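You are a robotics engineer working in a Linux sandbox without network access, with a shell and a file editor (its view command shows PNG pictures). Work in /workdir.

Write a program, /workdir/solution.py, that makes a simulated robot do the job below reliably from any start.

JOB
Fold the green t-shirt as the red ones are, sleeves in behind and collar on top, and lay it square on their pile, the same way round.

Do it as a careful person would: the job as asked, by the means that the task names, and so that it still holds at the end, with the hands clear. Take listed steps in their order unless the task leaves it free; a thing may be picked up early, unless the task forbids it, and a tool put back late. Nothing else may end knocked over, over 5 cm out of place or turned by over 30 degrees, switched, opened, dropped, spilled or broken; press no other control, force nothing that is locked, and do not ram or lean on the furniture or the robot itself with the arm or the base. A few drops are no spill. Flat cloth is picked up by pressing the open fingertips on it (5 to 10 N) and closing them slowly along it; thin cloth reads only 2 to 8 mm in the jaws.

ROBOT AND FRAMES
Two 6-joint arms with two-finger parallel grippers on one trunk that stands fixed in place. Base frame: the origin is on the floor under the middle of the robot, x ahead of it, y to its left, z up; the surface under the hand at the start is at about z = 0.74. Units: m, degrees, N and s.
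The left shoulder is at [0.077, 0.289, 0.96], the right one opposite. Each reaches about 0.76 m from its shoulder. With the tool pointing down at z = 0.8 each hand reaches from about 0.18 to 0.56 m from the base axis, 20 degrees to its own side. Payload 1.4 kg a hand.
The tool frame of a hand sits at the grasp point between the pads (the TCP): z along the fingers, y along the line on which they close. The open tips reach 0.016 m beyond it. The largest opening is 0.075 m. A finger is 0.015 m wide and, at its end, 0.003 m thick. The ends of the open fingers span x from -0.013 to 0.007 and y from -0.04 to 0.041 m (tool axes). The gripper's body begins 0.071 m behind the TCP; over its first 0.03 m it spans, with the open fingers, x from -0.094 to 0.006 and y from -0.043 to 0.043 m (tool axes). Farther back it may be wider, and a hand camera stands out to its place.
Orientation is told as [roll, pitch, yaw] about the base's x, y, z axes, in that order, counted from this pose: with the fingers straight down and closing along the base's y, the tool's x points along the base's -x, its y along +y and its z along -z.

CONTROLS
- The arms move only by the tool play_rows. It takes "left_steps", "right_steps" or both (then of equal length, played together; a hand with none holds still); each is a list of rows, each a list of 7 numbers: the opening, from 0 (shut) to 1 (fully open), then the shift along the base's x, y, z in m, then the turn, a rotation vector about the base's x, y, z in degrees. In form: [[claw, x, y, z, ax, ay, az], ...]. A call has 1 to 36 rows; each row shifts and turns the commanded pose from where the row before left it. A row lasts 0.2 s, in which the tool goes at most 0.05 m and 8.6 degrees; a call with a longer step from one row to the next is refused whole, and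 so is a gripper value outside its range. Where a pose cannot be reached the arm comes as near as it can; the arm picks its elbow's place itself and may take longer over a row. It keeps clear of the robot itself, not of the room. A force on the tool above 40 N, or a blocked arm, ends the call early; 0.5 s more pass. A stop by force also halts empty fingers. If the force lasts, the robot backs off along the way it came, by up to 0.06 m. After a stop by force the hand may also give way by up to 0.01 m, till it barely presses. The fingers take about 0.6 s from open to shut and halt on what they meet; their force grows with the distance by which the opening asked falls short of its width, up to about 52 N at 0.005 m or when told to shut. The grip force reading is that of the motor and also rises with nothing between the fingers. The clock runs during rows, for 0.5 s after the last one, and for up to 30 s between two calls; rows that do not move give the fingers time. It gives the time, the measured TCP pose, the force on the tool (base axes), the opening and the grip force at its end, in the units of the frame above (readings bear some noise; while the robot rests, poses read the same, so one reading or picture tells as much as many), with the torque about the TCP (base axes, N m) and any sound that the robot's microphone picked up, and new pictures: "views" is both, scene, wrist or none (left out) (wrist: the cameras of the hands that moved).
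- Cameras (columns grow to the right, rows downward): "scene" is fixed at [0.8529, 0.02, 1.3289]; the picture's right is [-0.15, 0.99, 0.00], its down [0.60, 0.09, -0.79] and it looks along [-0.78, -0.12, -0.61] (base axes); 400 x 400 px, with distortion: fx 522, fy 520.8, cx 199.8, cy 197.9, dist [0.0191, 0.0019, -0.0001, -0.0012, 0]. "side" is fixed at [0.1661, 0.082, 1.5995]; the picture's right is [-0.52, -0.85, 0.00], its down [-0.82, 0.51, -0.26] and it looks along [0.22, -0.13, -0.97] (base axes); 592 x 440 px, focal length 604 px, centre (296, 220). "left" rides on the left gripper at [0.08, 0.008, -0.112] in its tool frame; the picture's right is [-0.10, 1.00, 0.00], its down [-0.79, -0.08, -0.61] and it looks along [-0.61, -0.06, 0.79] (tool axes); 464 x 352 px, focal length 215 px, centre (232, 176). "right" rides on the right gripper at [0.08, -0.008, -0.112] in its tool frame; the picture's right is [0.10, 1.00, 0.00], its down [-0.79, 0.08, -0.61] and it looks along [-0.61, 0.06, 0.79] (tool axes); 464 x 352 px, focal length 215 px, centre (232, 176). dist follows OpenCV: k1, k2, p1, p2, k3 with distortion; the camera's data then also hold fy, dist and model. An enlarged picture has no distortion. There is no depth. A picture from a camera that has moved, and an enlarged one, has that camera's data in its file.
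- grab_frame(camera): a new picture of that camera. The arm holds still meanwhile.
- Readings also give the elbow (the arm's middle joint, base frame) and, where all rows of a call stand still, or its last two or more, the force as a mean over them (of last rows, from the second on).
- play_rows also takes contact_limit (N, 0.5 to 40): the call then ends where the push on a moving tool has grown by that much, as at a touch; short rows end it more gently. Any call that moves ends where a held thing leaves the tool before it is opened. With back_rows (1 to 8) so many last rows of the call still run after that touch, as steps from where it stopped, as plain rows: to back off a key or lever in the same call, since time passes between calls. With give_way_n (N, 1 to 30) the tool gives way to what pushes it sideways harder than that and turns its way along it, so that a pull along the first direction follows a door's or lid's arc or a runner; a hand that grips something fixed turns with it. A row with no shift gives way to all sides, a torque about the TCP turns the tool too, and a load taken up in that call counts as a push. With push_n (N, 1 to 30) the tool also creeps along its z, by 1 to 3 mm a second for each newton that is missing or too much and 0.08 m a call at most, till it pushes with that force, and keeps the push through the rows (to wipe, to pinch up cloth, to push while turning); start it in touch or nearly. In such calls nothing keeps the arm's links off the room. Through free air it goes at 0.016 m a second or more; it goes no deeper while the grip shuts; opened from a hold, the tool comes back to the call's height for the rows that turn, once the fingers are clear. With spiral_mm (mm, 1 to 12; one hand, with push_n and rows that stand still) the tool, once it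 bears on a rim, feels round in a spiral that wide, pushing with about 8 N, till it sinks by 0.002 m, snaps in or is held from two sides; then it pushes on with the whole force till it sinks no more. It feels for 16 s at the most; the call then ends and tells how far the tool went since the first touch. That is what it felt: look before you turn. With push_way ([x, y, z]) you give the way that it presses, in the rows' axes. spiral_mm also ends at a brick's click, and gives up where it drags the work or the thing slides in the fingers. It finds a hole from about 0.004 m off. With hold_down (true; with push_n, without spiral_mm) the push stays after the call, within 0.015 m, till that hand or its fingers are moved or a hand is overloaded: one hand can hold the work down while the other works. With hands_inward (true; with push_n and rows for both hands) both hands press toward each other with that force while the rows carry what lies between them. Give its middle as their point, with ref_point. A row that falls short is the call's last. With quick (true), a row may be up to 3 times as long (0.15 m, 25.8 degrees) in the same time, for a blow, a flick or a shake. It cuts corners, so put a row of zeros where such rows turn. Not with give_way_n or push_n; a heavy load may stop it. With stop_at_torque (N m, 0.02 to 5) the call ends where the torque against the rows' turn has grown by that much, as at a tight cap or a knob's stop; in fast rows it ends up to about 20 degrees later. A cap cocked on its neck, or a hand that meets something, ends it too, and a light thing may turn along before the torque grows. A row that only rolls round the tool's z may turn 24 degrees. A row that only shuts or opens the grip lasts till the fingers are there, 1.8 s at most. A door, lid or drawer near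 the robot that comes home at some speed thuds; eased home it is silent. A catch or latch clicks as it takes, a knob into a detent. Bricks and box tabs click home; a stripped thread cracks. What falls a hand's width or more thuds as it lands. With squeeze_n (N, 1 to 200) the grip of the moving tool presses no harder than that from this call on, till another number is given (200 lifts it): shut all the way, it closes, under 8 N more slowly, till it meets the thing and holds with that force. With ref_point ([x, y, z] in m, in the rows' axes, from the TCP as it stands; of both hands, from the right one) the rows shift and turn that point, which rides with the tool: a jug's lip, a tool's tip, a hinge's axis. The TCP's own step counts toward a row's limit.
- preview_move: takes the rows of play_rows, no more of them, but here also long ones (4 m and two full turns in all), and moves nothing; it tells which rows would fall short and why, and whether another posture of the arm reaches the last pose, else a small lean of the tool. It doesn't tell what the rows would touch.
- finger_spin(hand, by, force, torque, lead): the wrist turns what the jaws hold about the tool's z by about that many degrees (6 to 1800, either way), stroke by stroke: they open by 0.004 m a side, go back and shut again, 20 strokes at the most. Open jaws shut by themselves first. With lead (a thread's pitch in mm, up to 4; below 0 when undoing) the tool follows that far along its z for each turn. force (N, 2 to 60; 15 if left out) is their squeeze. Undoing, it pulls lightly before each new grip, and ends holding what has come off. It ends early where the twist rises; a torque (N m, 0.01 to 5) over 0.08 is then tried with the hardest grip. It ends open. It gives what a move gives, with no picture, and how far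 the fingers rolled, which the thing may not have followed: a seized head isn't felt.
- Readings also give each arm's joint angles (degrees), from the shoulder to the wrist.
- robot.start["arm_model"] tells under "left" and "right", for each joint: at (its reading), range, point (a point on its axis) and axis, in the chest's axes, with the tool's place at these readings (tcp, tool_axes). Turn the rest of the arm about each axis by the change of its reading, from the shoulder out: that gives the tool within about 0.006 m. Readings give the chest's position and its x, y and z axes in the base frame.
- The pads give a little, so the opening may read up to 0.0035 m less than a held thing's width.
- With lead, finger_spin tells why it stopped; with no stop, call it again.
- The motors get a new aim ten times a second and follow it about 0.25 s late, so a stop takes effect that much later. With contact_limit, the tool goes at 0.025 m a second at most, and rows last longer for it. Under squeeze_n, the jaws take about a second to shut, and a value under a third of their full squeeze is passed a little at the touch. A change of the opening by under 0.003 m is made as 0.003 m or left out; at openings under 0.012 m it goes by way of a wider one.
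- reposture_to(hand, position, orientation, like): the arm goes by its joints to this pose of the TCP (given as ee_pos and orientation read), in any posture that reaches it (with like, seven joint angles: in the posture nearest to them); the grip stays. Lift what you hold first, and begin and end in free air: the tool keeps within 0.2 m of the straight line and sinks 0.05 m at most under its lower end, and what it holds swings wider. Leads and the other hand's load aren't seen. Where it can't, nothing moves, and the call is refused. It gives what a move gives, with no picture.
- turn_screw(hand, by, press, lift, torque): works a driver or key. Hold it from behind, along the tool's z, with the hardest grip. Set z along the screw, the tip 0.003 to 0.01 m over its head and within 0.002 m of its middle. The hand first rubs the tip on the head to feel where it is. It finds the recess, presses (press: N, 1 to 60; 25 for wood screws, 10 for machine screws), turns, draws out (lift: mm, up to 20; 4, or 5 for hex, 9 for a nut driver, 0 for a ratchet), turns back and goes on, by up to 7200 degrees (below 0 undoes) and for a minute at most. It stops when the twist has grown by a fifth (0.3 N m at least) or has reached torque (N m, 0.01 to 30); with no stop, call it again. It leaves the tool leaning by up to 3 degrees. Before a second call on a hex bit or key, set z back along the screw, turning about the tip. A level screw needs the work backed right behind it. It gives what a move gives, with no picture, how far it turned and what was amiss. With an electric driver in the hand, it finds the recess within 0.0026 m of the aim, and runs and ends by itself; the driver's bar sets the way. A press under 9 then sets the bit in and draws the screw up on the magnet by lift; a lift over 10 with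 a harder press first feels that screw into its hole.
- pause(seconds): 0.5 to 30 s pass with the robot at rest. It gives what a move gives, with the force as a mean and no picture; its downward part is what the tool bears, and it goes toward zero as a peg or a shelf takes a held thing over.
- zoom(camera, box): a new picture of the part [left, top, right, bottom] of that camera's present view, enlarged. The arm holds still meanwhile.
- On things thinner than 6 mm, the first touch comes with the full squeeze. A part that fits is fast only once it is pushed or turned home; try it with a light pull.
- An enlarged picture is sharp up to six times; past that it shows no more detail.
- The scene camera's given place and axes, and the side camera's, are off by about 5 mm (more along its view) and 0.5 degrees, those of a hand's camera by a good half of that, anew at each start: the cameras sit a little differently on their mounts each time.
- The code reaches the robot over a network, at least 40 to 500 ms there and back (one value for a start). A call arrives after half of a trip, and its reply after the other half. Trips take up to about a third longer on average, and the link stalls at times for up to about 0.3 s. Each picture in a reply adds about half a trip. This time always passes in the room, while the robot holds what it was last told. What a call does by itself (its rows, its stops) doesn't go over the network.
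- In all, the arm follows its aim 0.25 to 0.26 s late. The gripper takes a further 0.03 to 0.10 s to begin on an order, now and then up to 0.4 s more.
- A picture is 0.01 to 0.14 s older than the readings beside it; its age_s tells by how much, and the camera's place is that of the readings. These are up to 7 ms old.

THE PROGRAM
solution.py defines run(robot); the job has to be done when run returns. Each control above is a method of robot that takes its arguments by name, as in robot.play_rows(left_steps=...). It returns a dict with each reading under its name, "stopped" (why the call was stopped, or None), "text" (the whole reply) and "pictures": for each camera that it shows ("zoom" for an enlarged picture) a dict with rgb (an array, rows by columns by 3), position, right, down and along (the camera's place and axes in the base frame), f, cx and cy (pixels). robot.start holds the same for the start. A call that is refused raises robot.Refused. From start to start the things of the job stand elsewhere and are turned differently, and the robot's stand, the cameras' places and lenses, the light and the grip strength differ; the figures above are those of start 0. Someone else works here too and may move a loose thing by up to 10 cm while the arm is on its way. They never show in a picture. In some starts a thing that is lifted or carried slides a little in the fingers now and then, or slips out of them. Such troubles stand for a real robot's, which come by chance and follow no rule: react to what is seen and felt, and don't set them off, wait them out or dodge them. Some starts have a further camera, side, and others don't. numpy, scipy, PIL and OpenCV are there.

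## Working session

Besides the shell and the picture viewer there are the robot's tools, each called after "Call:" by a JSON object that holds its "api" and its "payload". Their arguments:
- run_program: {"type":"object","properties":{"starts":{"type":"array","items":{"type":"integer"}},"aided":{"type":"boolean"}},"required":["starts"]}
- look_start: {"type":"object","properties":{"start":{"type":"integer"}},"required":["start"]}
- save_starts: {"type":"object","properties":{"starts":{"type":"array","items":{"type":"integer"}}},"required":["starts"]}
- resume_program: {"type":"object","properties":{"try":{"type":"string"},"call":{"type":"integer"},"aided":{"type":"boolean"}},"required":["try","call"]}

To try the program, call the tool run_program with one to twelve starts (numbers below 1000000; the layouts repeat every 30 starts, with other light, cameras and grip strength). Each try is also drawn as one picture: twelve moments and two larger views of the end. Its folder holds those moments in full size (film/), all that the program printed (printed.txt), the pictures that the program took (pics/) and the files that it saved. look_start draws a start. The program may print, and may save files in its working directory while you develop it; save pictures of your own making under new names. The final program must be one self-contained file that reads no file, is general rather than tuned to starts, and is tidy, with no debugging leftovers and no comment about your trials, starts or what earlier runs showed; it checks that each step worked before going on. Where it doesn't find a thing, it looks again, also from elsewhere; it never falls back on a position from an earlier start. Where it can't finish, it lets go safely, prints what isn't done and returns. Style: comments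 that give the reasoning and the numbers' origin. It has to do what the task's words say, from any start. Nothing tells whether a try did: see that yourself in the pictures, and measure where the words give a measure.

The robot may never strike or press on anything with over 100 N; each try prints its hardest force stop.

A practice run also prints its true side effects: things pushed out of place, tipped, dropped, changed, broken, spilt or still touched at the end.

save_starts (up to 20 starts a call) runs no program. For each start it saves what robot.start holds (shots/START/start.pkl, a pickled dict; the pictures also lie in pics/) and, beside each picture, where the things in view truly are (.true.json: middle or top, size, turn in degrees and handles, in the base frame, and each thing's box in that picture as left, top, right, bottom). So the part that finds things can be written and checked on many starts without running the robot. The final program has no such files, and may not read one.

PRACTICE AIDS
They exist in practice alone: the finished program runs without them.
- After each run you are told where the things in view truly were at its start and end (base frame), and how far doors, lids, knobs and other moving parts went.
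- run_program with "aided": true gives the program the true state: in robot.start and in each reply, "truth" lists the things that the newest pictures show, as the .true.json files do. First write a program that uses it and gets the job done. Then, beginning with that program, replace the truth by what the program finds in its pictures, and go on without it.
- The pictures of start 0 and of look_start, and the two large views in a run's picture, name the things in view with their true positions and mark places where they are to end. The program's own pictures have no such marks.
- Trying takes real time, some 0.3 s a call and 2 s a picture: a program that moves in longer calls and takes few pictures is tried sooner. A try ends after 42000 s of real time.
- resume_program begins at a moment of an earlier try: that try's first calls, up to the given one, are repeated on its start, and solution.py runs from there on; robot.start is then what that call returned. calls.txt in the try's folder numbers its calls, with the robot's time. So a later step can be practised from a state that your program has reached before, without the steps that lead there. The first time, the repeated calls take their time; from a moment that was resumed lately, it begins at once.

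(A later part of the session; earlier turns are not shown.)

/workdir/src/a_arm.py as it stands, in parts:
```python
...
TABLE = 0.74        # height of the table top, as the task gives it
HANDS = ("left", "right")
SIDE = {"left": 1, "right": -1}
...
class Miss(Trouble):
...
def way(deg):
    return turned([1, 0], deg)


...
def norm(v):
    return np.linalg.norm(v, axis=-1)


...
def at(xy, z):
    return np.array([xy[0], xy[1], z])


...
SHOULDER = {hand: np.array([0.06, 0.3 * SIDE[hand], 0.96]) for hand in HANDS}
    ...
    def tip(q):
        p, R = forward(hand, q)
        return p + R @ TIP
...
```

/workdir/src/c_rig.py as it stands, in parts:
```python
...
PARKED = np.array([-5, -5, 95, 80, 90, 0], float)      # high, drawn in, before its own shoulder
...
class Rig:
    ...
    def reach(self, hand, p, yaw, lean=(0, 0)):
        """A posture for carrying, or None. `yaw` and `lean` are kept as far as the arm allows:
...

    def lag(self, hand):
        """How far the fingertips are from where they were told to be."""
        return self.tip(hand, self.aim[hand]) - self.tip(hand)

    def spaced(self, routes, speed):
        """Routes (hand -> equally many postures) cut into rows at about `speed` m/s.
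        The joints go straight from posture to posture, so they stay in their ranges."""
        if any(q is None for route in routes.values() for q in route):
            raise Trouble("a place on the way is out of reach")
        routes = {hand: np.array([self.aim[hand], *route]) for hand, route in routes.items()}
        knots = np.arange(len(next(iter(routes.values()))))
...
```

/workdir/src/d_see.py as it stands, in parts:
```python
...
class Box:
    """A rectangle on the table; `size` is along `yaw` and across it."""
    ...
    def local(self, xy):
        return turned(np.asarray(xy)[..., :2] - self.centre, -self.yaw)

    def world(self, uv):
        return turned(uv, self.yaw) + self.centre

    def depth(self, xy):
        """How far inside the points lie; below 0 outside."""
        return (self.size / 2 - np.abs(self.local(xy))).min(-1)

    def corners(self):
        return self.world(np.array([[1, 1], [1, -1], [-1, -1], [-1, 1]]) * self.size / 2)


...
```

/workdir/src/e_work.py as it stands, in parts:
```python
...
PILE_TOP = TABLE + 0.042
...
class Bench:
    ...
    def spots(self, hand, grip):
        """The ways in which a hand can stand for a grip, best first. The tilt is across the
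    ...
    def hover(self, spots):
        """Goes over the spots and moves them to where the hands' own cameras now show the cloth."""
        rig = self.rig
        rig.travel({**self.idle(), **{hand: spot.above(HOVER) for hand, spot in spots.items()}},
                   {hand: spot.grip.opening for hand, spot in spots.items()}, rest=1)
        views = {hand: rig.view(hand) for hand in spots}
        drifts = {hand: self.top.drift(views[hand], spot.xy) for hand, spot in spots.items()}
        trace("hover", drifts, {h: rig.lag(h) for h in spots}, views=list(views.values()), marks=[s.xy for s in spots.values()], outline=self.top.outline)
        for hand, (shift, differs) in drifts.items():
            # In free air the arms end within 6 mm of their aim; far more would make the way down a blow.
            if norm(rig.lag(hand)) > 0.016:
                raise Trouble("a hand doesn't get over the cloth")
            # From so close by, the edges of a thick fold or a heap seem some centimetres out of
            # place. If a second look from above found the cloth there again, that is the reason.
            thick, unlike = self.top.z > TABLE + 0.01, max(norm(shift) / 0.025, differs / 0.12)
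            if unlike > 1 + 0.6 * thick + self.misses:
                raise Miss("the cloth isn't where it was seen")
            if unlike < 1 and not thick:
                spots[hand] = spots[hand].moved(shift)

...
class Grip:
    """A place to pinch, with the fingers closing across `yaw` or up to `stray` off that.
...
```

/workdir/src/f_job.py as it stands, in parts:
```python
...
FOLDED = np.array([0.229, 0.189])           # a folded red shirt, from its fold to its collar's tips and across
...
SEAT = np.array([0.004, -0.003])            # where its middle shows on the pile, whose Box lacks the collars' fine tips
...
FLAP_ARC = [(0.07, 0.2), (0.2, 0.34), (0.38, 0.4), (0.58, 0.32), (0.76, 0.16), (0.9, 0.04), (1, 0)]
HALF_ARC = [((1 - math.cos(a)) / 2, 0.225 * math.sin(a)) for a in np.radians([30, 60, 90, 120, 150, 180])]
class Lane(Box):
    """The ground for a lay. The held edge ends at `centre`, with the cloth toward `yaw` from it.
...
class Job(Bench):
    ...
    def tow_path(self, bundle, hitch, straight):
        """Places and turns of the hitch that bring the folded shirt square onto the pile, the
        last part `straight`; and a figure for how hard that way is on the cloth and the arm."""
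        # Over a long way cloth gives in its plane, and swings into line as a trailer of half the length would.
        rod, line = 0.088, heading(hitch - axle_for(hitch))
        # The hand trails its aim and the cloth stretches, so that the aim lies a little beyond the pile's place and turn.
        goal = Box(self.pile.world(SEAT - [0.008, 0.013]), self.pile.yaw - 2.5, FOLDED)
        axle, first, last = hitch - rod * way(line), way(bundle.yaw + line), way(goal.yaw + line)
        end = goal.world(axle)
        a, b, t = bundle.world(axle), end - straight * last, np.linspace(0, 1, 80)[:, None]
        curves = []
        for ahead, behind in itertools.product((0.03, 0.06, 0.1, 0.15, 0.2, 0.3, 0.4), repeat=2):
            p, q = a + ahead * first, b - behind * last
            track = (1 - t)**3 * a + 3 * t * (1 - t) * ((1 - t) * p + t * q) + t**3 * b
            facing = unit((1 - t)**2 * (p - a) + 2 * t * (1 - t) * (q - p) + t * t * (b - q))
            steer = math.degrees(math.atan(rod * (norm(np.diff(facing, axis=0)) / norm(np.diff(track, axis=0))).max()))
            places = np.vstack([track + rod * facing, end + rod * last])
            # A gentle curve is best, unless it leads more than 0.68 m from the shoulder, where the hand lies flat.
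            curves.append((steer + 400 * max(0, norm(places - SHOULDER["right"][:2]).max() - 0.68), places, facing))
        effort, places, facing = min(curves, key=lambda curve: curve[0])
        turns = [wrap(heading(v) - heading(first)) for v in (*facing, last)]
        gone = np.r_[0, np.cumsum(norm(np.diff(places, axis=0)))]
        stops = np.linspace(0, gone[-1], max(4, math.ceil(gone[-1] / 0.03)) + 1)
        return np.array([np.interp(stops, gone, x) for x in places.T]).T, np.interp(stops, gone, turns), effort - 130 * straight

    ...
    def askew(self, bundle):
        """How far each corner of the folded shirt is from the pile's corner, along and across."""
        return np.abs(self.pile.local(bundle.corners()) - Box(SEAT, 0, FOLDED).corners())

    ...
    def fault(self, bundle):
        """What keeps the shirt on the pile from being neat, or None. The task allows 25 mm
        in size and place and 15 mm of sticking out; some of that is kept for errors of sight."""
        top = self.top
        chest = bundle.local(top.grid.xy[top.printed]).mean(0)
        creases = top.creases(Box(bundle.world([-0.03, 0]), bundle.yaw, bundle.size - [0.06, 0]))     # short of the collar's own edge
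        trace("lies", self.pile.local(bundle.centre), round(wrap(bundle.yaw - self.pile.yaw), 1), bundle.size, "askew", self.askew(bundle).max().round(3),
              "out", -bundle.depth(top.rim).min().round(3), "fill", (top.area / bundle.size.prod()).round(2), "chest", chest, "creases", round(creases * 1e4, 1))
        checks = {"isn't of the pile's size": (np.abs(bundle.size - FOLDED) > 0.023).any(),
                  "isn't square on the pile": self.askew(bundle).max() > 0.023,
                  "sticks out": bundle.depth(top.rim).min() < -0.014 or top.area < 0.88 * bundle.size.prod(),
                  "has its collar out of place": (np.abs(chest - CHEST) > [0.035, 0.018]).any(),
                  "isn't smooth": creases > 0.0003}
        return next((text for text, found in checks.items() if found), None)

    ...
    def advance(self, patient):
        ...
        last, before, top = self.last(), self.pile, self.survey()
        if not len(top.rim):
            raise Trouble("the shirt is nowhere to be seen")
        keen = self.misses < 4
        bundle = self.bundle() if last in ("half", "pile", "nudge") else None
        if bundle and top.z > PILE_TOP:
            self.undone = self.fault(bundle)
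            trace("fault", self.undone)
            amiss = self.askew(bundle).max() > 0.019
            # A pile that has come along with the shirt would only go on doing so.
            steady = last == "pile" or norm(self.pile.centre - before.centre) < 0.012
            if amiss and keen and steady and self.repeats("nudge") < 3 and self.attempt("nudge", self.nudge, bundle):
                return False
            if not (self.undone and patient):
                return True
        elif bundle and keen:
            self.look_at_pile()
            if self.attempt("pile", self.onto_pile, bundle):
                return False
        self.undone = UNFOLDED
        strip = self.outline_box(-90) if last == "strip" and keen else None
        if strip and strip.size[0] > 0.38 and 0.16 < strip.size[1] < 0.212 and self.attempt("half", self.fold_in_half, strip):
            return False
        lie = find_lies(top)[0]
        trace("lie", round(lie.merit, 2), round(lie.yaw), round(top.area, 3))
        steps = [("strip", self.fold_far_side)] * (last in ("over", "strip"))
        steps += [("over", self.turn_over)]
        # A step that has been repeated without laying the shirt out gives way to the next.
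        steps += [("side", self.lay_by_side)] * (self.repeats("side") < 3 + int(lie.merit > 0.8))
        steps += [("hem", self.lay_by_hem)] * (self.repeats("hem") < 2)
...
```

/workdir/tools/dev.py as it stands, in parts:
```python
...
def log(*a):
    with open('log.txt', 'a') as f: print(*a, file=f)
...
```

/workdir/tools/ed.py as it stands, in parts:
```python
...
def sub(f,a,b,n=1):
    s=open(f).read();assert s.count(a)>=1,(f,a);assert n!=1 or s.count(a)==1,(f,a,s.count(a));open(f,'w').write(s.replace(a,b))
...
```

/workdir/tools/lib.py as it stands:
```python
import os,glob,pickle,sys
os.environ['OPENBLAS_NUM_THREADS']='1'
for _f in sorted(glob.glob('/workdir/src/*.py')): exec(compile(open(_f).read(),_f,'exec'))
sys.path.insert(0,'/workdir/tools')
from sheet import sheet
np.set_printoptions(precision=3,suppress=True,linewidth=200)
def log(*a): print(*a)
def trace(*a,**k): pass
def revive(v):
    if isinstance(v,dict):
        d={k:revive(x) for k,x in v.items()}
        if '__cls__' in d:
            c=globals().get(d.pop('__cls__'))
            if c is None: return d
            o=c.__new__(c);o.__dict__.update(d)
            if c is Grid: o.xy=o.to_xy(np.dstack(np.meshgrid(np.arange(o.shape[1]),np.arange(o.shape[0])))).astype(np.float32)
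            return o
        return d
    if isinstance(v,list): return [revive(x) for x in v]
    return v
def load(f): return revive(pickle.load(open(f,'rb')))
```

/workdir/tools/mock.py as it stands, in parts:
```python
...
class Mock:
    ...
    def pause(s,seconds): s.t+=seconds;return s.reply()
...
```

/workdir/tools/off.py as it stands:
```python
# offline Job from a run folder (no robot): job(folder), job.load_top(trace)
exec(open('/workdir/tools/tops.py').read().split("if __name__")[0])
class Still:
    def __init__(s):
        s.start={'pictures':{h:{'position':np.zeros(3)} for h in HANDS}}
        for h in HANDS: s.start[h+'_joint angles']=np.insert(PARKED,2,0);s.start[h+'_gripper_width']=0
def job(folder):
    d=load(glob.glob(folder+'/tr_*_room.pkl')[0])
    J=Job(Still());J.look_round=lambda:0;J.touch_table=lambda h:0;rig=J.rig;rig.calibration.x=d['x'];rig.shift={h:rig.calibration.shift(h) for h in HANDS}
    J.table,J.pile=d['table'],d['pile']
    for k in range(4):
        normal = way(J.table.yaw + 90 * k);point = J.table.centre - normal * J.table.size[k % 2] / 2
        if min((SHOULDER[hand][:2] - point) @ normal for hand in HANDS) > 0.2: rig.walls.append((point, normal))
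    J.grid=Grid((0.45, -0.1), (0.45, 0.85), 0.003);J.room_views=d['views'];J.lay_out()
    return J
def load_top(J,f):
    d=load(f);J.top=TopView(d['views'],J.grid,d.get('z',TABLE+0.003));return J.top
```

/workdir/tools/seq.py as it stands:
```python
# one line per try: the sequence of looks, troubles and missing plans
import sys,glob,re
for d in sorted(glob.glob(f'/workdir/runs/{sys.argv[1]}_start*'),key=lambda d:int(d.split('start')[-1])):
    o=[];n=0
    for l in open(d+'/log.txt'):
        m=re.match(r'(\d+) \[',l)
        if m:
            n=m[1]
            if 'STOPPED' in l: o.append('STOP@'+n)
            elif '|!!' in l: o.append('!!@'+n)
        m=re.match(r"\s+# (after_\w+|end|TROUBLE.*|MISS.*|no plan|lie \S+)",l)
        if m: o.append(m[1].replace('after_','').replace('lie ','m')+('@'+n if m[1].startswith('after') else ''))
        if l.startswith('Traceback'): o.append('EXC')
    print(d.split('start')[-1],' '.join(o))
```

```bash
cd /workdir; grep -an -B12 -A14 "doesn't get over" runs/026_start132/log.txt | cut -c1-260 | grep -av "grab_frame" | head -70; python3 tools/seq.py 026
```

```text
749-   T {'own_corners': [[0.42, -0.186, 0.746], [0.328, -0.255, 0.814], [0.416, 0.034, 0.76], [0.493, 0.093, 0.741]], 'neck': [0.476, 0.078, 0.746], 'top_z': 0.839}
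750-   # moving left 4.366565
752-   # moving left 3.962443
754-   # moving left 3.7681608
756-   T {'own_corners': [[0.42, -0.186, 0.746], [0.328, -0.255, 0.814], [0.416, 0.034, 0.76], [0.493, 0.093, 0.741]], 'neck': [0.476, 0.078, 0.746], 'top_z': 0.839}
757-   # moving left 3.2136161
759-   # hover {'left': (array([0.018, 0.004]), np.float64(0.05550713628650383))} {'left': array([ 0.006, -0.004,  0.014])}
760:   # TROUBLE a hand doesn't get over the cloth
761-450 [584.4|5340] play_rows r3:[ 0.297 -0.235  0.847] F[1.4, -1.1, 1.5] w0.0017
762-   T {'own_corners': [[0.42, -0.186, 0.746], [0.329, -0.254, 0.809], [0.416, 0.034, 0.76], [0.493, 0.093, 0.741]], 'neck': [0.476, 0.078, 0.746], 'top_z': 0.835}
763-451 [585.8|5354] play_rows l3:[0.555 0.064 0.835] F[7.8, -4.4, 0.6] w0.0451 r3:[ 0.295 -0.236  0.849] F[-1.3, 0.8, -0.4] w0.0451
764-   T {'own_corners': [[0.42, -0.186, 0.746], [0.324, -0.255, 0.742], [0.416, 0.034, 0.76], [0.493, 0.093, 0.741]], 'neck': [0.476, 0.078, 0.746], 'top_z': 0.787}
765-452 [587.3|5358] play_rows l4:[0.56  0.06  0.885] F[-2.2, 1.5, 2.0] w0.0451 r4:[ 0.294 -0.236  0.897] F[-4.3, -2.0, -2.2] w0.0451 |!! left hand out of reach, approached as far as the arm can: row 3 (row 3: the arm can't take that pose from this posture; sh
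766-   T {'own_corners': [[0.42, -0.186, 0.746], [0.324, -0.255, 0.742], [0.416, 0.034, 0.76], [0.493, 0.093, 0.741]], 'neck': [0.476, 0.078, 0.746], 'top_z': 0.787}
767-453 [588.6|5360] reposture_to
768-   # reset right [ 0.   0.2  0.2 -0.3 -0.3  0.1]
769-454 [590.5|5362] reposture_to
770-   # reset left [ 0.3  0.5  0.8 -1.6  0.5  0.3]
771-   # END isn't folded and on the pile
122 start@92 m0.29 spread@121 m0.67 hem@147 m0.75 side@163 m0.76 over@182 m0.88 strip@199 half@216 pile@234 nudge@247
123 start@88 m0.27 spread@115 m0.39 side@130 m1.08 side@146 m0.97 over@163 m0.89 strip@180 half@197 pile@216
124 start@88 m0.28 spread@115 m0.66 hem@131 m1.33 side@146 m1.29 over@162 m0.87 strip@179 no plan half@196 pile@217 nudge@229
125 start@88 m0.29 spread@115 m0.46 side@130 m0.78 side@146 m0.86 over@161 m0.77 strip@178 half@195 m0.37 spread@222 m0.63 no plan no plan spread@248 m0.87 hem@263 m1.01 no plan no plan hem@278 m1.12 side@293 m0.97 over@309 m0.8 strip@326 no plan half@343 pile@364 nudge@376
128 start@88 m0.28 spread@119 m0.67 hem@134 m1.12 side@149 m1.13 over@165 m0.82 strip@182 half@199 pile@220
129 start@88 m0.28 spread@114 m0.68 hem@129 m1.07 side@143 m1.22 over@161 m0.8 strip@178 no plan half@195 pile@213 nudge@225
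132 start@89 m0.27 spread@121 m0.37 side@141 m0.84 side@161 m0.69 over@177 m0.69 strip@194 no plan no plan half@211 pile@225 nudge@234 nudge@243 m0.39 spread@271 m0.82 no plan no plan spread@301 m0.72 hem@323 m1.02 no plan no plan side@338 m1.22 side@361 m0.97 over@379 m0.74 strip@396 half@413 pile@430 m0.39 TROUBLE a hand doesn't get over the cloth !!@452
135 start@88 m0.28 spread@115 m0.71 hem@130 m1.1 side@146 m1.22 over@162 m0.92 strip@179 half@196 pile@211
137 start@88 m0.28 spread@115 m0.69 hem@131 m1.24 side@146 m1.23 over@161 m0.8 strip@178 half@195 pile@216
138 start@88 m0.27 spread@115 m0.65 hem@131 m1.33 side@146 m1.13 over@162 m0.89 strip@179 half@196 pile@217
141 start@93 m0.28 spread@120 m0.65 hem@135 m1.04 side@150 m0.86 over@166 m0.89 strip@183 no plan no plan half@200 pile@215 nudge@224
149 start@88 m0.28 spread@114 m0.7 hem@129 m1.39 side@144 m1.2 over@159 m0.87 strip@176 no plan no plan no plan half@193 pile@214 nudge@226
```

```bash
cd /workdir; sed -n 738,760p runs/026_start132/log.txt | cut -c1-260; grep -ah "# hover" runs/02[346]_start*/log.txt | python3 -c "
import sys,re,numpy as np
v=[]
for l in sys.stdin:
    t=l[l.rindex('{'):]
    for h,a in re.findall(r\"'(\w+)': array\(\[(.*?)\]\)\",t): v.append(np.linalg.norm(np.array(a.split(','),float)))
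print(len(v),np.percentile(v,[50,90,99]),np.sort(v)[-8:])"
```

```text
439 [0.0|5268] grab_frame
440 [577.6|5281] play_rows l4:[0.323 0.088 1.033] F[2.3, -0.3, 1.3] w0.0302
   T {'own_corners': [[0.42, -0.186, 0.746], [0.328, -0.255, 0.814], [0.416, 0.034, 0.76], [0.493, 0.093, 0.741]], 'neck': [0.476, 0.078, 0.746], 'top_z': 0.839}
441 [0.0|5283] grab_frame
   T {'own_corners': [[0.42, -0.186, 0.746], [0.328, -0.255, 0.814], [0.416, 0.034, 0.76], [0.493, 0.093, 0.741]], 'neck': [0.476, 0.078, 0.746], 'top_z': 0.839}
442 [0.0|5287] grab_frame
   # trail 2 0.0582
443 [580.4|5304] play_rows l5:[0.549 0.066 0.821] F[8.7, -6.1, 0.3] w0.0302
   T {'own_corners': [[0.42, -0.186, 0.746], [0.328, -0.255, 0.814], [0.416, 0.034, 0.76], [0.493, 0.093, 0.741]], 'neck': [0.476, 0.078, 0.746], 'top_z': 0.839}
444 [0.0|5307] grab_frame
445 [0.0|5311] grab_frame
   T {'own_corners': [[0.42, -0.186, 0.746], [0.328, -0.255, 0.814], [0.416, 0.034, 0.76], [0.493, 0.093, 0.741]], 'neck': [0.476, 0.078, 0.746], 'top_z': 0.839}
   # moving left 4.366565
446 [0.0|5314] grab_frame
   # moving left 3.962443
447 [0.0|5318] grab_frame
   # moving left 3.7681608
448 [0.0|5322] grab_frame
   T {'own_corners': [[0.42, -0.186, 0.746], [0.328, -0.255, 0.814], [0.416, 0.034, 0.76], [0.493, 0.093, 0.741]], 'neck': [0.476, 0.078, 0.746], 'top_z': 0.839}
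   # moving left 3.2136161
449 [0.0|5327] grab_frame
   # hover {'left': (array([0.018, 0.004]), np.float64(0.05550713628650383))} {'left': array([ 0.006, -0.004,  0.014])}
   # TROUBLE a hand doesn't get over the cloth
603 [0.00360555 0.0067082  0.01131104] [0.01118034 0.01131371 0.01144552 0.01178983 0.01280625 0.01334166
 0.01349074 0.01574802]
```

```bash
cd /workdir; cat > /tmp/t71.py <<'E'
import pickle,glob,re,sys,numpy as np,math
np.set_printoptions(precision=2,suppress=True,linewidth=220)
for d0 in sorted(glob.glob('/workdir/runs/026_start1[23][3789]')):
    L=open(d0+'/log.txt').read()
    print(d0)
    for m in re.finditer(r"# (pinched|lane|folded|after_\w+) (.*)",L):
        if m[1]=='pinched': print('   pinch',[(h[0],np.array(xy.split(','),float),y,t) for h,xy,y,t in re.findall(r"'(\w+)': \(array\(.*?\), array\(\[(.*?)\]\), (\S+), (\S+),",m[2])])
        elif m[1]=='lane': print('   lane',m[2])
        elif m[1].startswith('after'): print(' ',m[1])
E
python3 /tmp/t71.py | head -75; cat tools/why.py | head -40
```

```text
/workdir/runs/026_start123
  after_start
   pinch [('r', array([ 0.42, -0.13]), '90', '0.0')]
   pinch [('l', array([0.5 , 0.07]), '40', '5.0')]
  after_spread
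   lane [0.27  0.034] 0 0.48
   pinch [('l', array([0.27, 0.23]), '-31', '0.0'), ('r', array([0.54, 0.1 ]), '29', '33.0')]
  after_side
   lane [0.27  0.034] 0 0.48
   pinch [('l', array([0.56, 0.19]), '93', '0.0'), ('r', array([ 0.59, -0.12]), '30', '20.0')]
  after_side
   lane [0.275 0.034] 0 0.39
   pinch [('l', array([0.53, 0.17]), '-11', '6.0'), ('r', array([ 0.43, -0.19]), '78', '0.0')]
  after_over
   pinch [('l', array([0.46, 0.23]), '-82', '0.0'), ('r', array([ 0.57, -0.05]), '-27', '29.0')]
  after_strip
   pinch [('l', array([ 0.29, -0.18]), '-86', '30.0'), ('r', array([ 0.44, -0.16]), '94', '30.0')]
  after_half
   pinch [('r', array([0.43, 0.04]), '2', '6.0')]
/workdir/runs/026_start128
  after_start
   pinch [('r', array([ 0.39, -0.33]), '-95', '0.0')]
   pinch [('l', array([0.45, 0.05]), '-117', '0.0')]
  after_spread
   lane [0.313 0.07 ] -12.759999999999993 0.43
   pinch [('l', array([0.54, 0.05]), '-98', '27.0'), ('r', array([ 0.5 , -0.21]), '82', '0.0')]
  after_hem
   lane [ 0.27  -0.028] 0 0.48
   pinch [('l', array([ 0.29, -0.07]), '-24', '0.0'), ('r', array([ 0.56, -0.2 ]), '117', '0.0')]
  after_side
   lane [ 0.275 -0.028] 0 0.39
   pinch [('l', array([0.54, 0.18]), '5', '4.0'), ('r', array([ 0.56, -0.17]), '115', '0.0')]
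  after_over
   pinch [('l', array([0.48, 0.17]), '-88', '0.0'), ('r', array([ 0.58, -0.15]), '-51', '15.0')]
  after_strip
   pinch [('l', array([ 0.29, -0.22]), '-89', '30.0'), ('r', array([ 0.44, -0.23]), '91', '30.0')]
  after_half
   pinch [('r', array([ 0.43, -0.01]), '2', '0.0')]
/workdir/runs/026_start129
  after_start
   pinch [('r', array([ 0.34, -0.13]), '69', '0.0')]
   pinch [('l', array([0.42, 0.05]), '-109', '0.0')]
  after_spread
   lane [0.298 0.07 ] -7.0 0.48
   pinch [('l', array([0.54, 0.07]), '81', '0.0'), ('r', array([ 0.5 , -0.18]), '81', '0.0')]
  after_hem
   lane [0.27 0.  ] 0 0.48
   pinch [('l', array([ 0.29, -0.07]), '12', '0.0'), ('r', array([ 0.57, -0.17]), '123', '0.0')]
  after_side
   lane [0.275 0.   ] 0 0.39
   pinch [('l', array([0.54, 0.19]), '7', '0.0'), ('r', array([ 0.56, -0.16]), '96', '0.0')]
  after_over
   pinch [('l', array([0.48, 0.18]), '-87', '0.0'), ('r', array([ 0.59, -0.11]), '-49', '28.0')]
  after_strip
   pinch [('l', array([ 0.28, -0.2 ]), '-90', '36.0'), ('r', array([ 0.43, -0.2 ]), '90', '36.0')]
  after_half
   pinch [('r', array([0.44, 0.01]), '2', '0.0')]
   pinch [('r', array([ 0.45, -0.42]), '-95', '0.0')]
/workdir/runs/026_start137
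  after_start
   pinch [('r', array([ 0.57, -0.2 ]), '-85', '0.0')]
   pinch [('l', array([0.46, 0.03]), '-126', '0.0')]
  after_spread
   lane [0.298 0.07 ] -7.0 0.48
   pinch [('l', array([0.55, 0.08]), '-102', '16.0'), ('r', array([ 0.49, -0.18]), '78', '0.0')]
  after_hem
   lane [0.27 0.  ] 0 0.48
   pinch [('l', array([ 0.29, -0.07]), '-21', '0.0'), ('r', array([ 0.58, -0.18]), '103', '0.0')]
  after_side
   lane [0.275 0.   ] 0 0.39
   pinch [('l', array([0.54, 0.2 ]), '7', '0.0'), ('r', array([ 0.58, -0.14]), '85', '14.0')]
  after_over
   pinch [('l', array([0.46, 0.19]), '-83', '0.0'), ('r', array([ 0.59, -0.1 ]), '-45', '23.0')]
  after_strip
   pinch [('l', array([ 0.29, -0.22]), '-86', '30.0'), ('r', array([ 0.44, -0.2 ]), '94', '30.0')]
# offline: why a plan fails.  J=job(folder); explain(J) patches J.plan/J.pinch
exec(open('/workdir/tools/off.py').read())
class Stop(Exception): pass
def stop(spots): raise Stop(spots)
def explain(J,quiet=False):
    J.misses=0;J.rig.block=J.pile,PILE_TOP;J.pinch=stop;plan=J.plan
    def why(grips,stations):
        r=plan(grips,stations)
        if r or quiet: return r
        out='   fail '
        ok={}
        for h,g in grips.items():
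            sp=J.spots(h,g);out+=f'{h} {g.xy} depth {J.table.depth(g.xy):.3f} spots {len(sp)} '
            if sp:
                rt=J.route(sp[0],stations[h]);out+=''.join('X' if q is None else '.' for q in rt)+' '
                ok[h]=[(s,[s.above(HOVER),s.above(0),*J.route(s,stations[h])]) for s in sp[:14] if all(q is not None for q in J.route(s,stations[h]))]
        if len(ok)==2 and all(ok.values()):
            gs=[([gap({'left':a,'right':b}) for a,b in zip(ra,rb)],sa.yaw,sb.yaw,sa.tilt,sb.tilt) for (sa,ra),(sb,rb) in itertools.product(ok['left'],ok['right'])]
            best=max(gs,key=lambda g:min(g[0]));out+=f'gaps {np.array(best[0])} {np.array(best[1:]).round()}'
        print(out)
    J.plan=why;return J
def tryit(f,*a):
    try: return f(*a)
    except Stop as e: return {h:(round(s.yaw),float(s.tilt),s.xy) for h,s in e.args[0].items()}
```

```bash
cd /workdir; python3 tools/tops.py v/a.png 7 230 'runs/026_start128/tr_*after*.pkl' 'runs/026_start137/tr_*after*.pkl' 2>&1 | tail -3; cat tools/tops.py
```

```text
# usage: tops.py out cols width glob...  : top-view mosaics of trace files with outline and truth
exec(open('/workdir/tools/lib.py').read())
def mosaic(views,g,z=TABLE+0.003):
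    acc=np.zeros(g.shape+(3,),np.float32);W=np.zeros(g.shape,np.float32)
    for v in views:
        w=v.sees(g,2.2,z)/((0.2+v.slant(g)**2)*(v.C[2]-z))**4
        wood=colours(v)[...,2]>0
        gain=np.float32([215,170,115])/np.median(v.rgb[wood],axis=0) if wood.sum()>500 else 1
        acc+=v.warp(v.rgb,g,z)*gain*w[...,None];W+=w
    return (acc/(W[...,None]+1e-9)).clip(0,255).astype(np.uint8)[...,::-1].copy()
def draw(f,centre=None,half=(0.3,0.36),step=0.0018):
    d=load(f);views=d['views']
    o=d.get('outline')
    if centre is None: centre=(o.max(0)+o.min(0))/2 if o is not None and len(o) else (0.42,0)
    g=Grid(centre,half,step);im=mosaic(views,g,d.get('z',TABLE+0.003));P=lambda p:tuple(np.round(g.to_px(p)).astype(int).tolist())
    for x in np.arange(0,1,0.1):
        for y in np.arange(-1,1,0.1): cv2.circle(im,P([x,y]),2 if abs(y)<1e-6 and abs(x-.4)<1e-6 else 1,(60,60,60),-1)
    if o is not None and len(o): cv2.polylines(im,[np.round(g.to_px(o)).astype(np.int32)],True,(255,255,0),1)
    t=d.get('truth')
    if t:
        for k,p in enumerate(t['own_corners']): cv2.circle(im,P(p),4,(0,0,255) if k<2 else (255,0,0),2)
        cv2.circle(im,P(t['neck']),4,(255,0,255),2)
    for h,p in d.get('tips',{}).items():
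        if p[2]<0.95: cv2.drawMarker(im,P(p),(0,255,255),0,10,2)
    for poly in d.get('lines',[]): cv2.polylines(im,[np.round(g.to_px(poly)).astype(np.int32)],False,(0,255,255),1)
    for p in d.get('marks',[]): cv2.drawMarker(im,P(p),(255,255,255),1,8,1)
    return im
if __name__=='__main__':
    fs=[f for a in sys.argv[4:] for f in sorted(glob.glob(a))]
    sheet([draw(f) for f in fs],sys.argv[1],int(sys.argv[2]),int(sys.argv[3]),[f.split('start')[1].replace('tr_','')[:-4] for f in fs])
```

View /workdir/v/a.png

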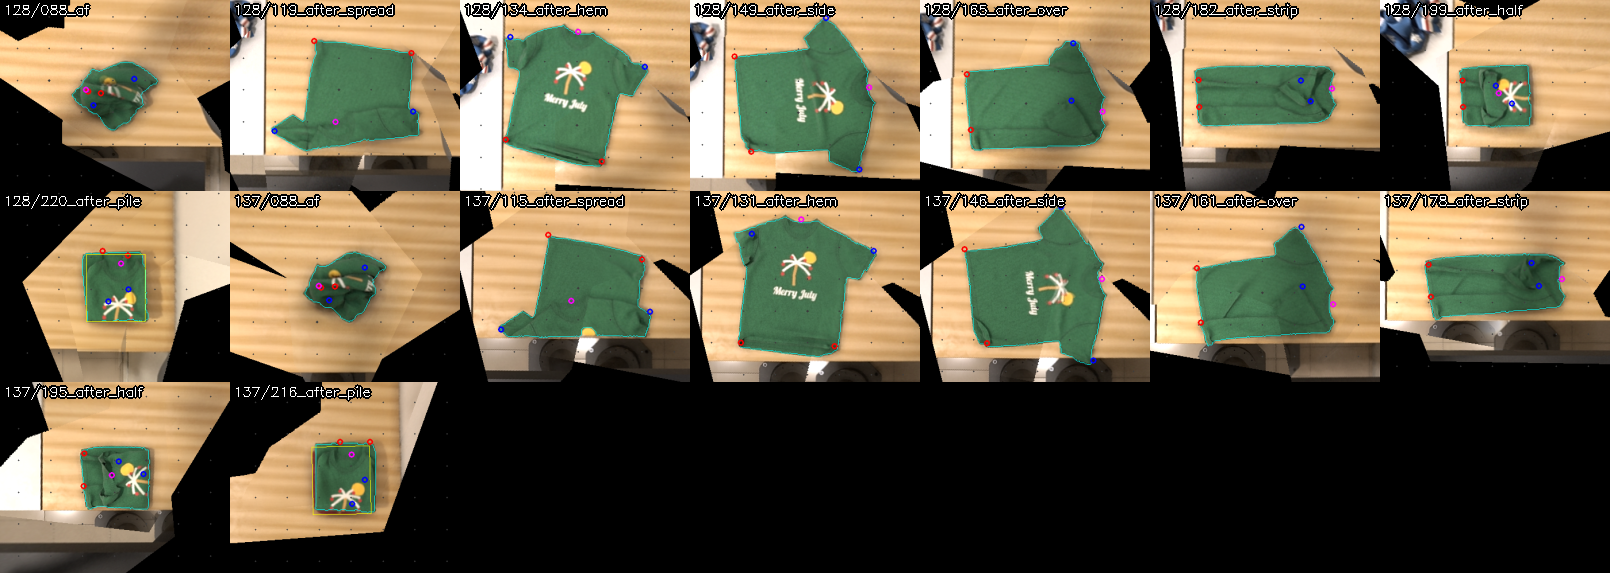

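```bash
cd /workdir; cat tools/ed.py; cat tools/off.py; python3 - <<'E'
exec(open('/workdir/tools/ed.py').read())
sub(F,"goal = Box(self.pile.world(SEAT - [0.008, 0.013]), self.pile.yaw - 2.5, FOLDED)","goal = Box(self.pile.world(SEAT - 0.01), self.pile.yaw - 0.5, FOLDED)")
sub(F,"> [0.035, 0.018]).any()","> [0.035, 0.025]).any()")
sub(F,"strip.size[0] > 0.38 and","strip.size[0] > 0.395 and")
sub(F,"amiss = self.askew(bundle).max() > 0.019","amiss = self.askew(bundle).max() > 0.018")
sub(C,'''    def lag(self, hand):
        """How far the fingertips are from where they were told to be."""
        return self.tip(hand, self.aim[hand]) - self.tip(hand)
''','''    def lag(self, hand):
        """How far the fingertips are from where they were told to be."""
        return self.tip(hand, self.aim[hand]) - self.tip(hand)

    def arrives(self, hand):
        """In free air a hand ends within 6 mm of its aim, though at full stretch it may take a second more."""
        if norm(self.lag(hand)) > 0.011:
            self.reply = self.robot.pause(seconds=1)
        return norm(self.lag(hand)) < 0.016
''')
sub(W,'''            # In free air the arms end within 6 mm of their aim; far more would make the way down a blow.
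            if norm(rig.lag(hand)) > 0.016:
''','''            # With the hand far off its aim, the way down could end in a blow.
            if not rig.arrives(hand):
''')
E
```

```text
import re
A,C,D,S,W,F=['/workdir/src/'+n+'.py' for n in ('a_arm','c_rig','d_see','d_shirt','e_work','f_job')]
def sub(f,a,b,n=1):
    s=open(f).read();assert s.count(a)>=1,(f,a);assert n!=1 or s.count(a)==1,(f,a,s.count(a));open(f,'w').write(s.replace(a,b))
def between(f,a,b,new):
    s=open(f).read();i=s.index(a);j=s.index(b,i) if b else len(s);open(f,'w').write(s[:i]+new+s[j:])
# offline Job from a run folder (no robot): job(folder), job.load_top(trace)
exec(open('/workdir/tools/tops.py').read().split("if __name__")[0])
class Still:
    def __init__(s):
        s.start={'pictures':{h:{'position':np.zeros(3)} for h in HANDS}}
        for h in HANDS: s.start[h+'_joint angles']=np.insert(PARKED,2,0);s.start[h+'_gripper_width']=0
def job(folder):
    d=load(glob.glob(folder+'/tr_*_room.pkl')[0])
    J=Job(Still());J.look_round=lambda:0;J.touch_table=lambda h:0;rig=J.rig;rig.calibration.x=d['x'];rig.shift={h:rig.calibration.shift(h) for h in HANDS}
    J.table,J.pile=d['table'],d['pile']
    for k in range(4):
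        normal = way(J.table.yaw + 90 * k);point = J.table.centre - normal * J.table.size[k % 2] / 2
        if min((SHOULDER[hand][:2] - point) @ normal for hand in HANDS) > 0.2: rig.walls.append((point, normal))
    J.grid=Grid((0.45, -0.1), (0.45, 0.85), 0.003);J.room_views=d['views'];J.lay_out()
    return J
def load_top(J,f):
    d=load(f);J.top=TopView(d['views'],J.grid,d.get('z',TABLE+0.003));return J.top
```

```bash
cd /workdir; cat > /tmp/fs0.py <<'E'
import os;os.environ['OPENBLAS_NUM_THREADS']='1'
exec(open('/workdir/tools/off.py').read())
import sys
LAY={'0':((0.41,-0.431),0),'2':((0.51,-0.73),0),'10':((0.126,-0.595),-45),'16':((0.725,-0.08),45),'25':((0.80,-0.15),45),'20':((0.731,0.41),90)}
def mk(lay):
    J=Job(Still());c,yaw=LAY[lay];J.pile=Box(c,yaw,(0.222,0.185));J.table=Box(J.pile.world([0.19,0.35]),yaw,(0.8,1.12));rig=J.rig
    rig.calibration.offset=lambda hand,q:0
    for k in range(4):
        normal = way(J.table.yaw + 90 * k);point = J.table.centre - normal * J.table.size[k % 2] / 2
        if min((SHOULDER[hand][:2] - point) @ normal for hand in HANDS) > 0.2: rig.walls.append((point, normal))
    rig.block=J.pile,PILE_TOP;rig.aim={h:PARKED for h in HANDS};J.misses=0
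    return J
class Stop(Exception): pass
def stop(spots): raise Stop(spots)
def ok(f,*a,**k):
    try: f(*a,**k);return None
    except Stop as e: return e.args[0]
def test(J,fr):
    J.pinch=stop;w=fr.world;y=fr.yaw;o={}
    cloth=w(np.array([(0,.2),(-.03,-.16),(.17,-.26),(.44,-.14),(0,-.2),(.3,.21)]))
    o['edge']=round(J.table.depth(cloth).min(),3);o['pile']=round(-J.pile.depth(cloth).max(),3)
    lane=Lane(w([0,0]),y,.42,.06)
    o['side']=bool(ok(J.pinch_and_lay,{'left':Grip(w([.02,-.07]),y-20),'right':Grip(w([.3,-.18]),y)},.325,[lane])) and round(lane.run,2)
    lane=Lane(w([.005,0]),y,.33)
    o['over']=bool(ok(J.pinch_and_lay,{'left':Grip(w([.27,.19]),y+5,15),'right':Grip(w([.29,-.15]),y)},.345,[lane])) and round(lane.run,2)
    g={'left':Grip(w([.2,.18]),y-87,45),'right':Grip(w([.315,-.12]),y-49,30,strict=0)}
    o['far']=bool(ok(J.fold,g,{'left':at(w([.15,.185]),TABLE+.015),'right':at(w([.08,-.125]),TABLE+.025)},FLAP_ARC,{'left':40},{'right':-80}))
    o['half']=half(J,Box(w([.088,0]),y-90,(.42,.183)))
    return o
def half(J,strip):
    J.pinch=stop;corners=[np.array([.2,-.075]),np.array([.2,.075])]
    for k,(pair,tilt) in enumerate(itertools.product((corners,corners[::-1]),(30,36))):
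        grips={hand:Grip(strip.world(c),strip.yaw+90-90*SIDE[hand],15,opening=.45,tilt=tilt) for hand,c in zip(HANDS,pair)}
        ends={hand:at(strip.world(c*[-1,1]+[.093,-.006]),TABLE+.045) for hand,c in zip(HANDS,pair)}
        if ok(J.fold,grips,ends,HALF_ARC,{},{}): return k+1
    return 0
E
cat > /tmp/fs.py <<'E'
exec(open('/tmp/fs0.py').read())
J=mk('0');print(test(J,Box((.27,.03),0,(0,0))))
lay=sys.argv[1];J=mk(lay)
sg=np.sign(J.pile.yaw)
for yaw in eval(sys.argv[2]):
  for s in eval(sys.argv[3]):
    # origin: as near the table's front edge as the cloth allows; s = place along the edge (b)
    fr=Box(J.pile.world([0,s]),yaw,(0,0));cloth=fr.world(np.array([(0,.2),(-.03,-.16),(.17,-.26),(.44,-.14),(0,-.2),(.3,.21)]))
    a=J.pile.local(cloth)[:,0].min()+.21;fr.centre=fr.centre-(a-.005)*way(J.pile.yaw)
    print(yaw,s,fr.centre.round(2),test(J,fr),flush=True)
E
(python3 /tmp/fs.py 16 "(-60,-45,-30,-15,0)" "(.45,.5,.55,.6,.65)" > /tmp/o16 2>&1 & python3 /tmp/fs.py 10 "(-15,0,15,30,45)" "(.15,.2,.25,.3,.35,.4)" > /tmp/o10 2>&1; wait); cat /tmp/o16 /tmp/o10 | sed 's/np.float64//g'
```

```text
{'edge': (0.04), 'pile': (0.108), 'side': 0.48, 'over': 0.39, 'far': True, 'half': 1}
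-60 0.45 [0.47 0.3 ] {'edge': (0.005), 'pile': (0.048), 'side': 0.3, 'over': False, 'far': False, 'half': 0}
-60 0.5 [0.44 0.34] {'edge': (0.005), 'pile': (0.048), 'side': False, 'over': False, 'far': True, 'half': 0}
-60 0.55 [0.4  0.37] {'edge': (0.005), 'pile': (0.069), 'side': False, 'over': False, 'far': True, 'half': 0}
-60 0.6 [0.36 0.41] {'edge': (0.005), 'pile': (0.119), 'side': False, 'over': False, 'far': True, 'half': 0}
-60 0.65 [0.33 0.44] {'edge': (0.005), 'pile': (0.169), 'side': False, 'over': False, 'far': False, 'half': 0}
-45 0.45 [0.45 0.28] {'edge': (0.005), 'pile': (-0.026), 'side': 0.3, 'over': False, 'far': True, 'half': 0}
-45 0.5 [0.41 0.31] {'edge': (0.005), 'pile': (-0.026), 'side': 0.35, 'over': False, 'far': True, 'half': 0}
-45 0.55 [0.37 0.35] {'edge': (0.005), 'pile': (0.018), 'side': False, 'over': 0.39, 'far': True, 'half': 0}
-45 0.6 [0.34 0.38] {'edge': (0.005), 'pile': (0.067), 'side': False, 'over': False, 'far': True, 'half': 0}
-45 0.65 [0.3  0.42] {'edge': (0.005), 'pile': (0.118), 'side': False, 'over': False, 'far': True, 'half': 0}
-30 0.45 [0.41 0.24] {'edge': (0.005), 'pile': (-0.081), 'side': 0.34, 'over': False, 'far': False, 'half': 0}
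-30 0.5 [0.37 0.28] {'edge': (0.005), 'pile': (-0.054), 'side': 0.38, 'over': 0.39, 'far': True, 'half': 0}
-30 0.55 [0.34 0.31] {'edge': (0.005), 'pile': (-0.004), 'side': 0.43, 'over': 0.39, 'far': True, 'half': 0}
-30 0.6 [0.3  0.35] {'edge': (0.005), 'pile': (0.046), 'side': False, 'over': False, 'far': True, 'half': 0}
-30 0.65 [0.27 0.38] {'edge': (0.005), 'pile': (0.096), 'side': False, 'over': False, 'far': True, 'half': 0}
-15 0.45 [0.38 0.22] {'edge': (0.005), 'pile': (-0.044), 'side': 0.38, 'over': 0.39, 'far': False, 'half': 0}
-15 0.5 [0.35 0.25] {'edge': (0.005), 'pile': (-0.044), 'side': 0.42, 'over': 0.39, 'far': False, 'half': 0}
-15 0.55 [0.31 0.29] {'edge': (0.005), 'pile': (0.006), 'side': 0.45, 'over': 0.39, 'far': False, 'half': 0}
-15 0.6 [0.28 0.32] {'edge': (0.005), 'pile': (0.056), 'side': False, 'over': False, 'far': False, 'half': 0}
-15 0.65 [0.24 0.36] {'edge': (0.005), 'pile': (0.106), 'side': False, 'over': False, 'far': False, 'half': 0}
0 0.45 [0.36 0.19] {'edge': (0.005), 'pile': (0.038), 'side': False, 'over': False, 'far': False, 'half': 1}
0 0.5 [0.33 0.23] {'edge': (0.005), 'pile': (0.038), 'side': False, 'over': False, 'far': False, 'half': 3}
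0 0.55 [0.29 0.26] {'edge': (0.005), 'pile': (0.047), 'side': 0.37, 'over': False, 'far': False, 'half': 3}
0 0.6 [0.26 0.3 ] {'edge': (0.005), 'pile': (0.097), 'side': 0.39, 'over': 0.39, 'far': False, 'half': 0}
0 0.65 [0.22 0.33] {'edge': (0.005), 'pile': (0.147), 'side': False, 'over': False, 'far': False, 'half': 0}
{'edge': (0.04), 'pile': (0.108), 'side': 0.48, 'over': 0.39, 'far': True, 'half': 1}
-15 0.15 [ 0.16 -0.41] {'edge': (0.005), 'pile': (-0.069), 'side': False, 'over': False, 'far': False, 'half': 0}
-15 0.2 [ 0.19 -0.38] {'edge': (0.005), 'pile': (-0.066), 'side': False, 'over': False, 'far': False, 'half': 0}
-15 0.25 [ 0.23 -0.34] {'edge': (0.005), 'pile': (-0.016), 'side': False, 'over': False, 'far': False, 'half': 0}
-15 0.3 [ 0.26 -0.31] {'edge': (0.005), 'pile': (0.034), 'side': False, 'over': False, 'far': True, 'half': 0}
-15 0.35 [ 0.3  -0.27] {'edge': (0.005), 'pile': (0.084), 'side': False, 'over': False, 'far': False, 'half': 0}
-15 0.4 [ 0.33 -0.24] {'edge': (0.005), 'pile': (0.134), 'side': False, 'over': False, 'far': False, 'half': 0}
0 0.15 [ 0.19 -0.44] {'edge': (0.005), 'pile': (-0.077), 'side': False, 'over': False, 'far': True, 'half': 0}
0 0.2 [ 0.22 -0.41] {'edge': (0.005), 'pile': (-0.033), 'side': False, 'over': False, 'far': True, 'half': 0}
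0 0.25 [ 0.26 -0.37] {'edge': (0.005), 'pile': (0.016), 'side': False, 'over': False, 'far': True, 'half': 0}
0 0.3 [ 0.29 -0.34] {'edge': (0.005), 'pile': (0.066), 'side': False, 'over': False, 'far': True, 'half': 0}
0 0.35 [ 0.33 -0.3 ] {'edge': (0.005), 'pile': (0.116), 'side': False, 'over': False, 'far': True, 'half': 0}
0 0.4 [ 0.36 -0.27] {'edge': (0.005), 'pile': (0.166), 'side': False, 'over': False, 'far': True, 'half': 0}
15 0.15 [ 0.21 -0.47] {'edge': (0.005), 'pile': (-0.019), 'side': False, 'over': False, 'far': True, 'half': 0}
15 0.2 [ 0.24 -0.43] {'edge': (0.005), 'pile': (0.002), 'side': False, 'over': False, 'far': True, 'half': 0}
15 0.25 [ 0.28 -0.4 ] {'edge': (0.005), 'pile': (0.052), 'side': False, 'over': False, 'far': True, 'half': 0}
15 0.3 [ 0.32 -0.36] {'edge': (0.005), 'pile': (0.102), 'side': False, 'over': False, 'far': True, 'half': 0}
15 0.35 [ 0.35 -0.33] {'edge': (0.005), 'pile': (0.152), 'side': False, 'over': 0.39, 'far': True, 'half': 0}
15 0.4 [ 0.39 -0.29] {'edge': (0.005), 'pile': (0.202), 'side': False, 'over': False, 'far': False, 'half': 0}
30 0.15 [ 0.22 -0.48] {'edge': (0.005), 'pile': (0.024), 'side': False, 'over': False, 'far': True, 'half': 0}
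30 0.2 [ 0.26 -0.45] {'edge': (0.005), 'pile': (0.037), 'side': False, 'over': False, 'far': True, 'half': 0}
30 0.25 [ 0.29 -0.41] {'edge': (0.005), 'pile': (0.087), 'side': False, 'over': False, 'far': True, 'half': 0}
30 0.3 [ 0.33 -0.37] {'edge': (0.005), 'pile': (0.137), 'side': False, 'over': False, 'far': True, 'half': 0}
30 0.35 [ 0.37 -0.34] {'edge': (0.005), 'pile': (0.187), 'side': False, 'over': 0.39, 'far': True, 'half': 0}
30 0.4 [ 0.4 -0.3] {'edge': (0.005), 'pile': (0.237), 'side': False, 'over': False, 'far': False, 'half': 0}
45 0.15 [ 0.24 -0.49] {'edge': (0.005), 'pile': (0.054), 'side': False, 'over': False, 'far': False, 'half': 0}
45 0.2 [ 0.27 -0.46] {'edge': (0.005), 'pile': (0.078), 'side': False, 'over': False, 'far': False, 'half': 0}
45 0.25 [ 0.31 -0.42] {'edge': (0.005), 'pile': (0.128), 'side': False, 'over': False, 'far': False, 'half': 0}
45 0.3 [ 0.34 -0.39] {'edge': (0.005), 'pile': (0.177), 'side': False, 'over': False, 'far': True, 'half': 0}
45 0.35 [ 0.38 -0.35] {'edge': (0.005), 'pile': (0.227), 'side': False, 'over': 0.39, 'far': True, 'half': 0}
45 0.4 [ 0.41 -0.32] {'edge': (0.005), 'pile': (0.277), 'side': False, 'over': False, 'far': False, 'half': 0}
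```

```bash
cd /workdir; cat > /tmp/fs2.py <<'E'
exec(open('/tmp/fs0.py').read())
J=mk('0');J.rig.walls=[];J.rig.block=None;rig=J.rig;S=SHOULDER['right'][:2]
for th in (0,15,30,45,60,75,90):
    print('pinch',th,max(r for r in np.arange(.4,.8,.005) if J.spots('right',Grip(S+r*way(20),20+th,0.01))).round(3),end='; ')
print()
for z in (.009,.015,.045,.056,.07,.1,.2,.365,.455,.53):
    print('carry z',z,[max([r for r in np.arange(.4,.8,.005) if rig.reach('right',at(S+r*way(20),TABLE+z),20+th) is not None],default=0).round(3) for th in (0,25,45,90)])
# half fold windows
for lay,yaws,bs in(('10',(-45,-35,-25),(.42,.46,.5,.54,.58,.62)),('16',(0,10,20,30,45),(.3,.35,.4,.45,.5,.55)),('25',(0,10,20,30,45),(.4,.45,.5,.55,.6,.65))):
  J=mk(lay)
  for yaw in yaws:
    o=[]
    for s in bs:
      t=''
      for m in (.01,.03,.05):
        fr=Box(J.pile.world([0,s]),yaw,(0,0));cloth=fr.world(np.array([(0,.21),(0,-.21)]))
        a=J.pile.local(cloth)[:,0].min()+.21;fr.centre=fr.centre-(a-m)*way(J.pile.yaw)
        t+=str(half(J,Box(fr.world([.088,0]),yaw-90,(.42,.183))))
      o.append(f'{s}:{t}({fr.centre[0]:.2f},{fr.centre[1]:.2f})')
    print(lay,yaw,*o,flush=True)
E
python3 /tmp/fs2.py | sed 's/np.float64//g'
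```

```text
pinch 0 0.66; pinch 15 0.655; pinch 30 0.64; pinch 45 0.615; pinch 60 0.585; pinch 75 0.535; pinch 90 0.51; 
carry z 0.009 [(0.69), (0.69), (0.72), (0.735)]
carry z 0.015 [(0.69), (0.69), (0.72), (0.745)]
carry z 0.045 [(0.74), (0.74), (0.755), (0.76)]
carry z 0.056 [(0.74), (0.74), (0.755), (0.765)]
carry z 0.07 [(0.755), (0.755), (0.765), (0.765)]
carry z 0.1 [(0.77), (0.775), (0.775), (0.77)]
carry z 0.2 [(0.785), (0.785), (0.785), (0.78)]
carry z 0.365 [(0.77), (0.77), (0.77), (0.77)]
carry z 0.455 [(0.745), (0.745), (0.745), (0.745)]
carry z 0.53 [(0.71), (0.71), (0.71), (0.715)]
10 -45 0.42:000(0.31,-0.18) 0.46:000(0.34,-0.16) 0.5:001(0.37,-0.13) 0.54:111(0.39,-0.10) 0.58:111(0.42,-0.07) 0.62:111(0.45,-0.04)
10 -35 0.42:000(0.34,-0.21) 0.46:000(0.36,-0.18) 0.5:100(0.39,-0.15) 0.54:100(0.42,-0.13) 0.58:110(0.45,-0.10) 0.62:110(0.48,-0.07)
10 -25 0.42:000(0.36,-0.24) 0.46:000(0.39,-0.21) 0.5:000(0.42,-0.18) 0.54:000(0.45,-0.15) 0.58:000(0.47,-0.12) 0.62:000(0.50,-0.09)
16 0 0.3:000(0.50,0.12) 0.35:000(0.47,0.16) 0.4:444(0.43,0.19) 0.45:444(0.40,0.23) 0.5:344(0.36,0.27) 0.55:300(0.33,0.30)
16 10 0.3:000(0.48,0.10) 0.35:000(0.45,0.14) 0.4:333(0.41,0.17) 0.45:333(0.38,0.21) 0.5:333(0.34,0.25) 0.55:333(0.31,0.28)
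16 20 0.3:000(0.46,0.08) 0.35:000(0.43,0.12) 0.4:333(0.39,0.15) 0.45:333(0.36,0.19) 0.5:333(0.32,0.22) 0.55:333(0.29,0.26)
16 30 0.3:000(0.44,0.06) 0.35:330(0.40,0.09) 0.4:333(0.37,0.13) 0.45:333(0.33,0.16) 0.5:333(0.30,0.20) 0.55:004(0.26,0.23)
16 45 0.3:000(0.40,0.02) 0.35:330(0.36,0.05) 0.4:333(0.33,0.09) 0.45:033(0.29,0.13) 0.5:000(0.26,0.16) 0.55:000(0.22,0.20)
25 0 0.4:000(0.51,0.12) 0.45:000(0.47,0.16) 0.5:440(0.44,0.20) 0.55:444(0.40,0.23) 0.6:344(0.37,0.27) 0.65:300(0.33,0.30)
25 10 0.4:000(0.49,0.10) 0.45:000(0.45,0.14) 0.5:333(0.42,0.18) 0.55:333(0.38,0.21) 0.6:333(0.35,0.25) 0.65:333(0.31,0.28)
25 20 0.4:000(0.47,0.08) 0.45:000(0.43,0.12) 0.5:333(0.40,0.15) 0.55:333(0.36,0.19) 0.6:333(0.33,0.22) 0.65:333(0.29,0.26)
25 30 0.4:000(0.44,0.06) 0.45:330(0.41,0.09) 0.5:333(0.37,0.13) 0.55:333(0.34,0.16) 0.6:333(0.30,0.20) 0.65:004(0.27,0.23)
25 45 0.4:000(0.40,0.02) 0.45:330(0.37,0.06) 0.5:333(0.33,0.09) 0.55:433(0.30,0.13) 0.6:000(0.26,0.16) 0.65:000(0.23,0.20)
```

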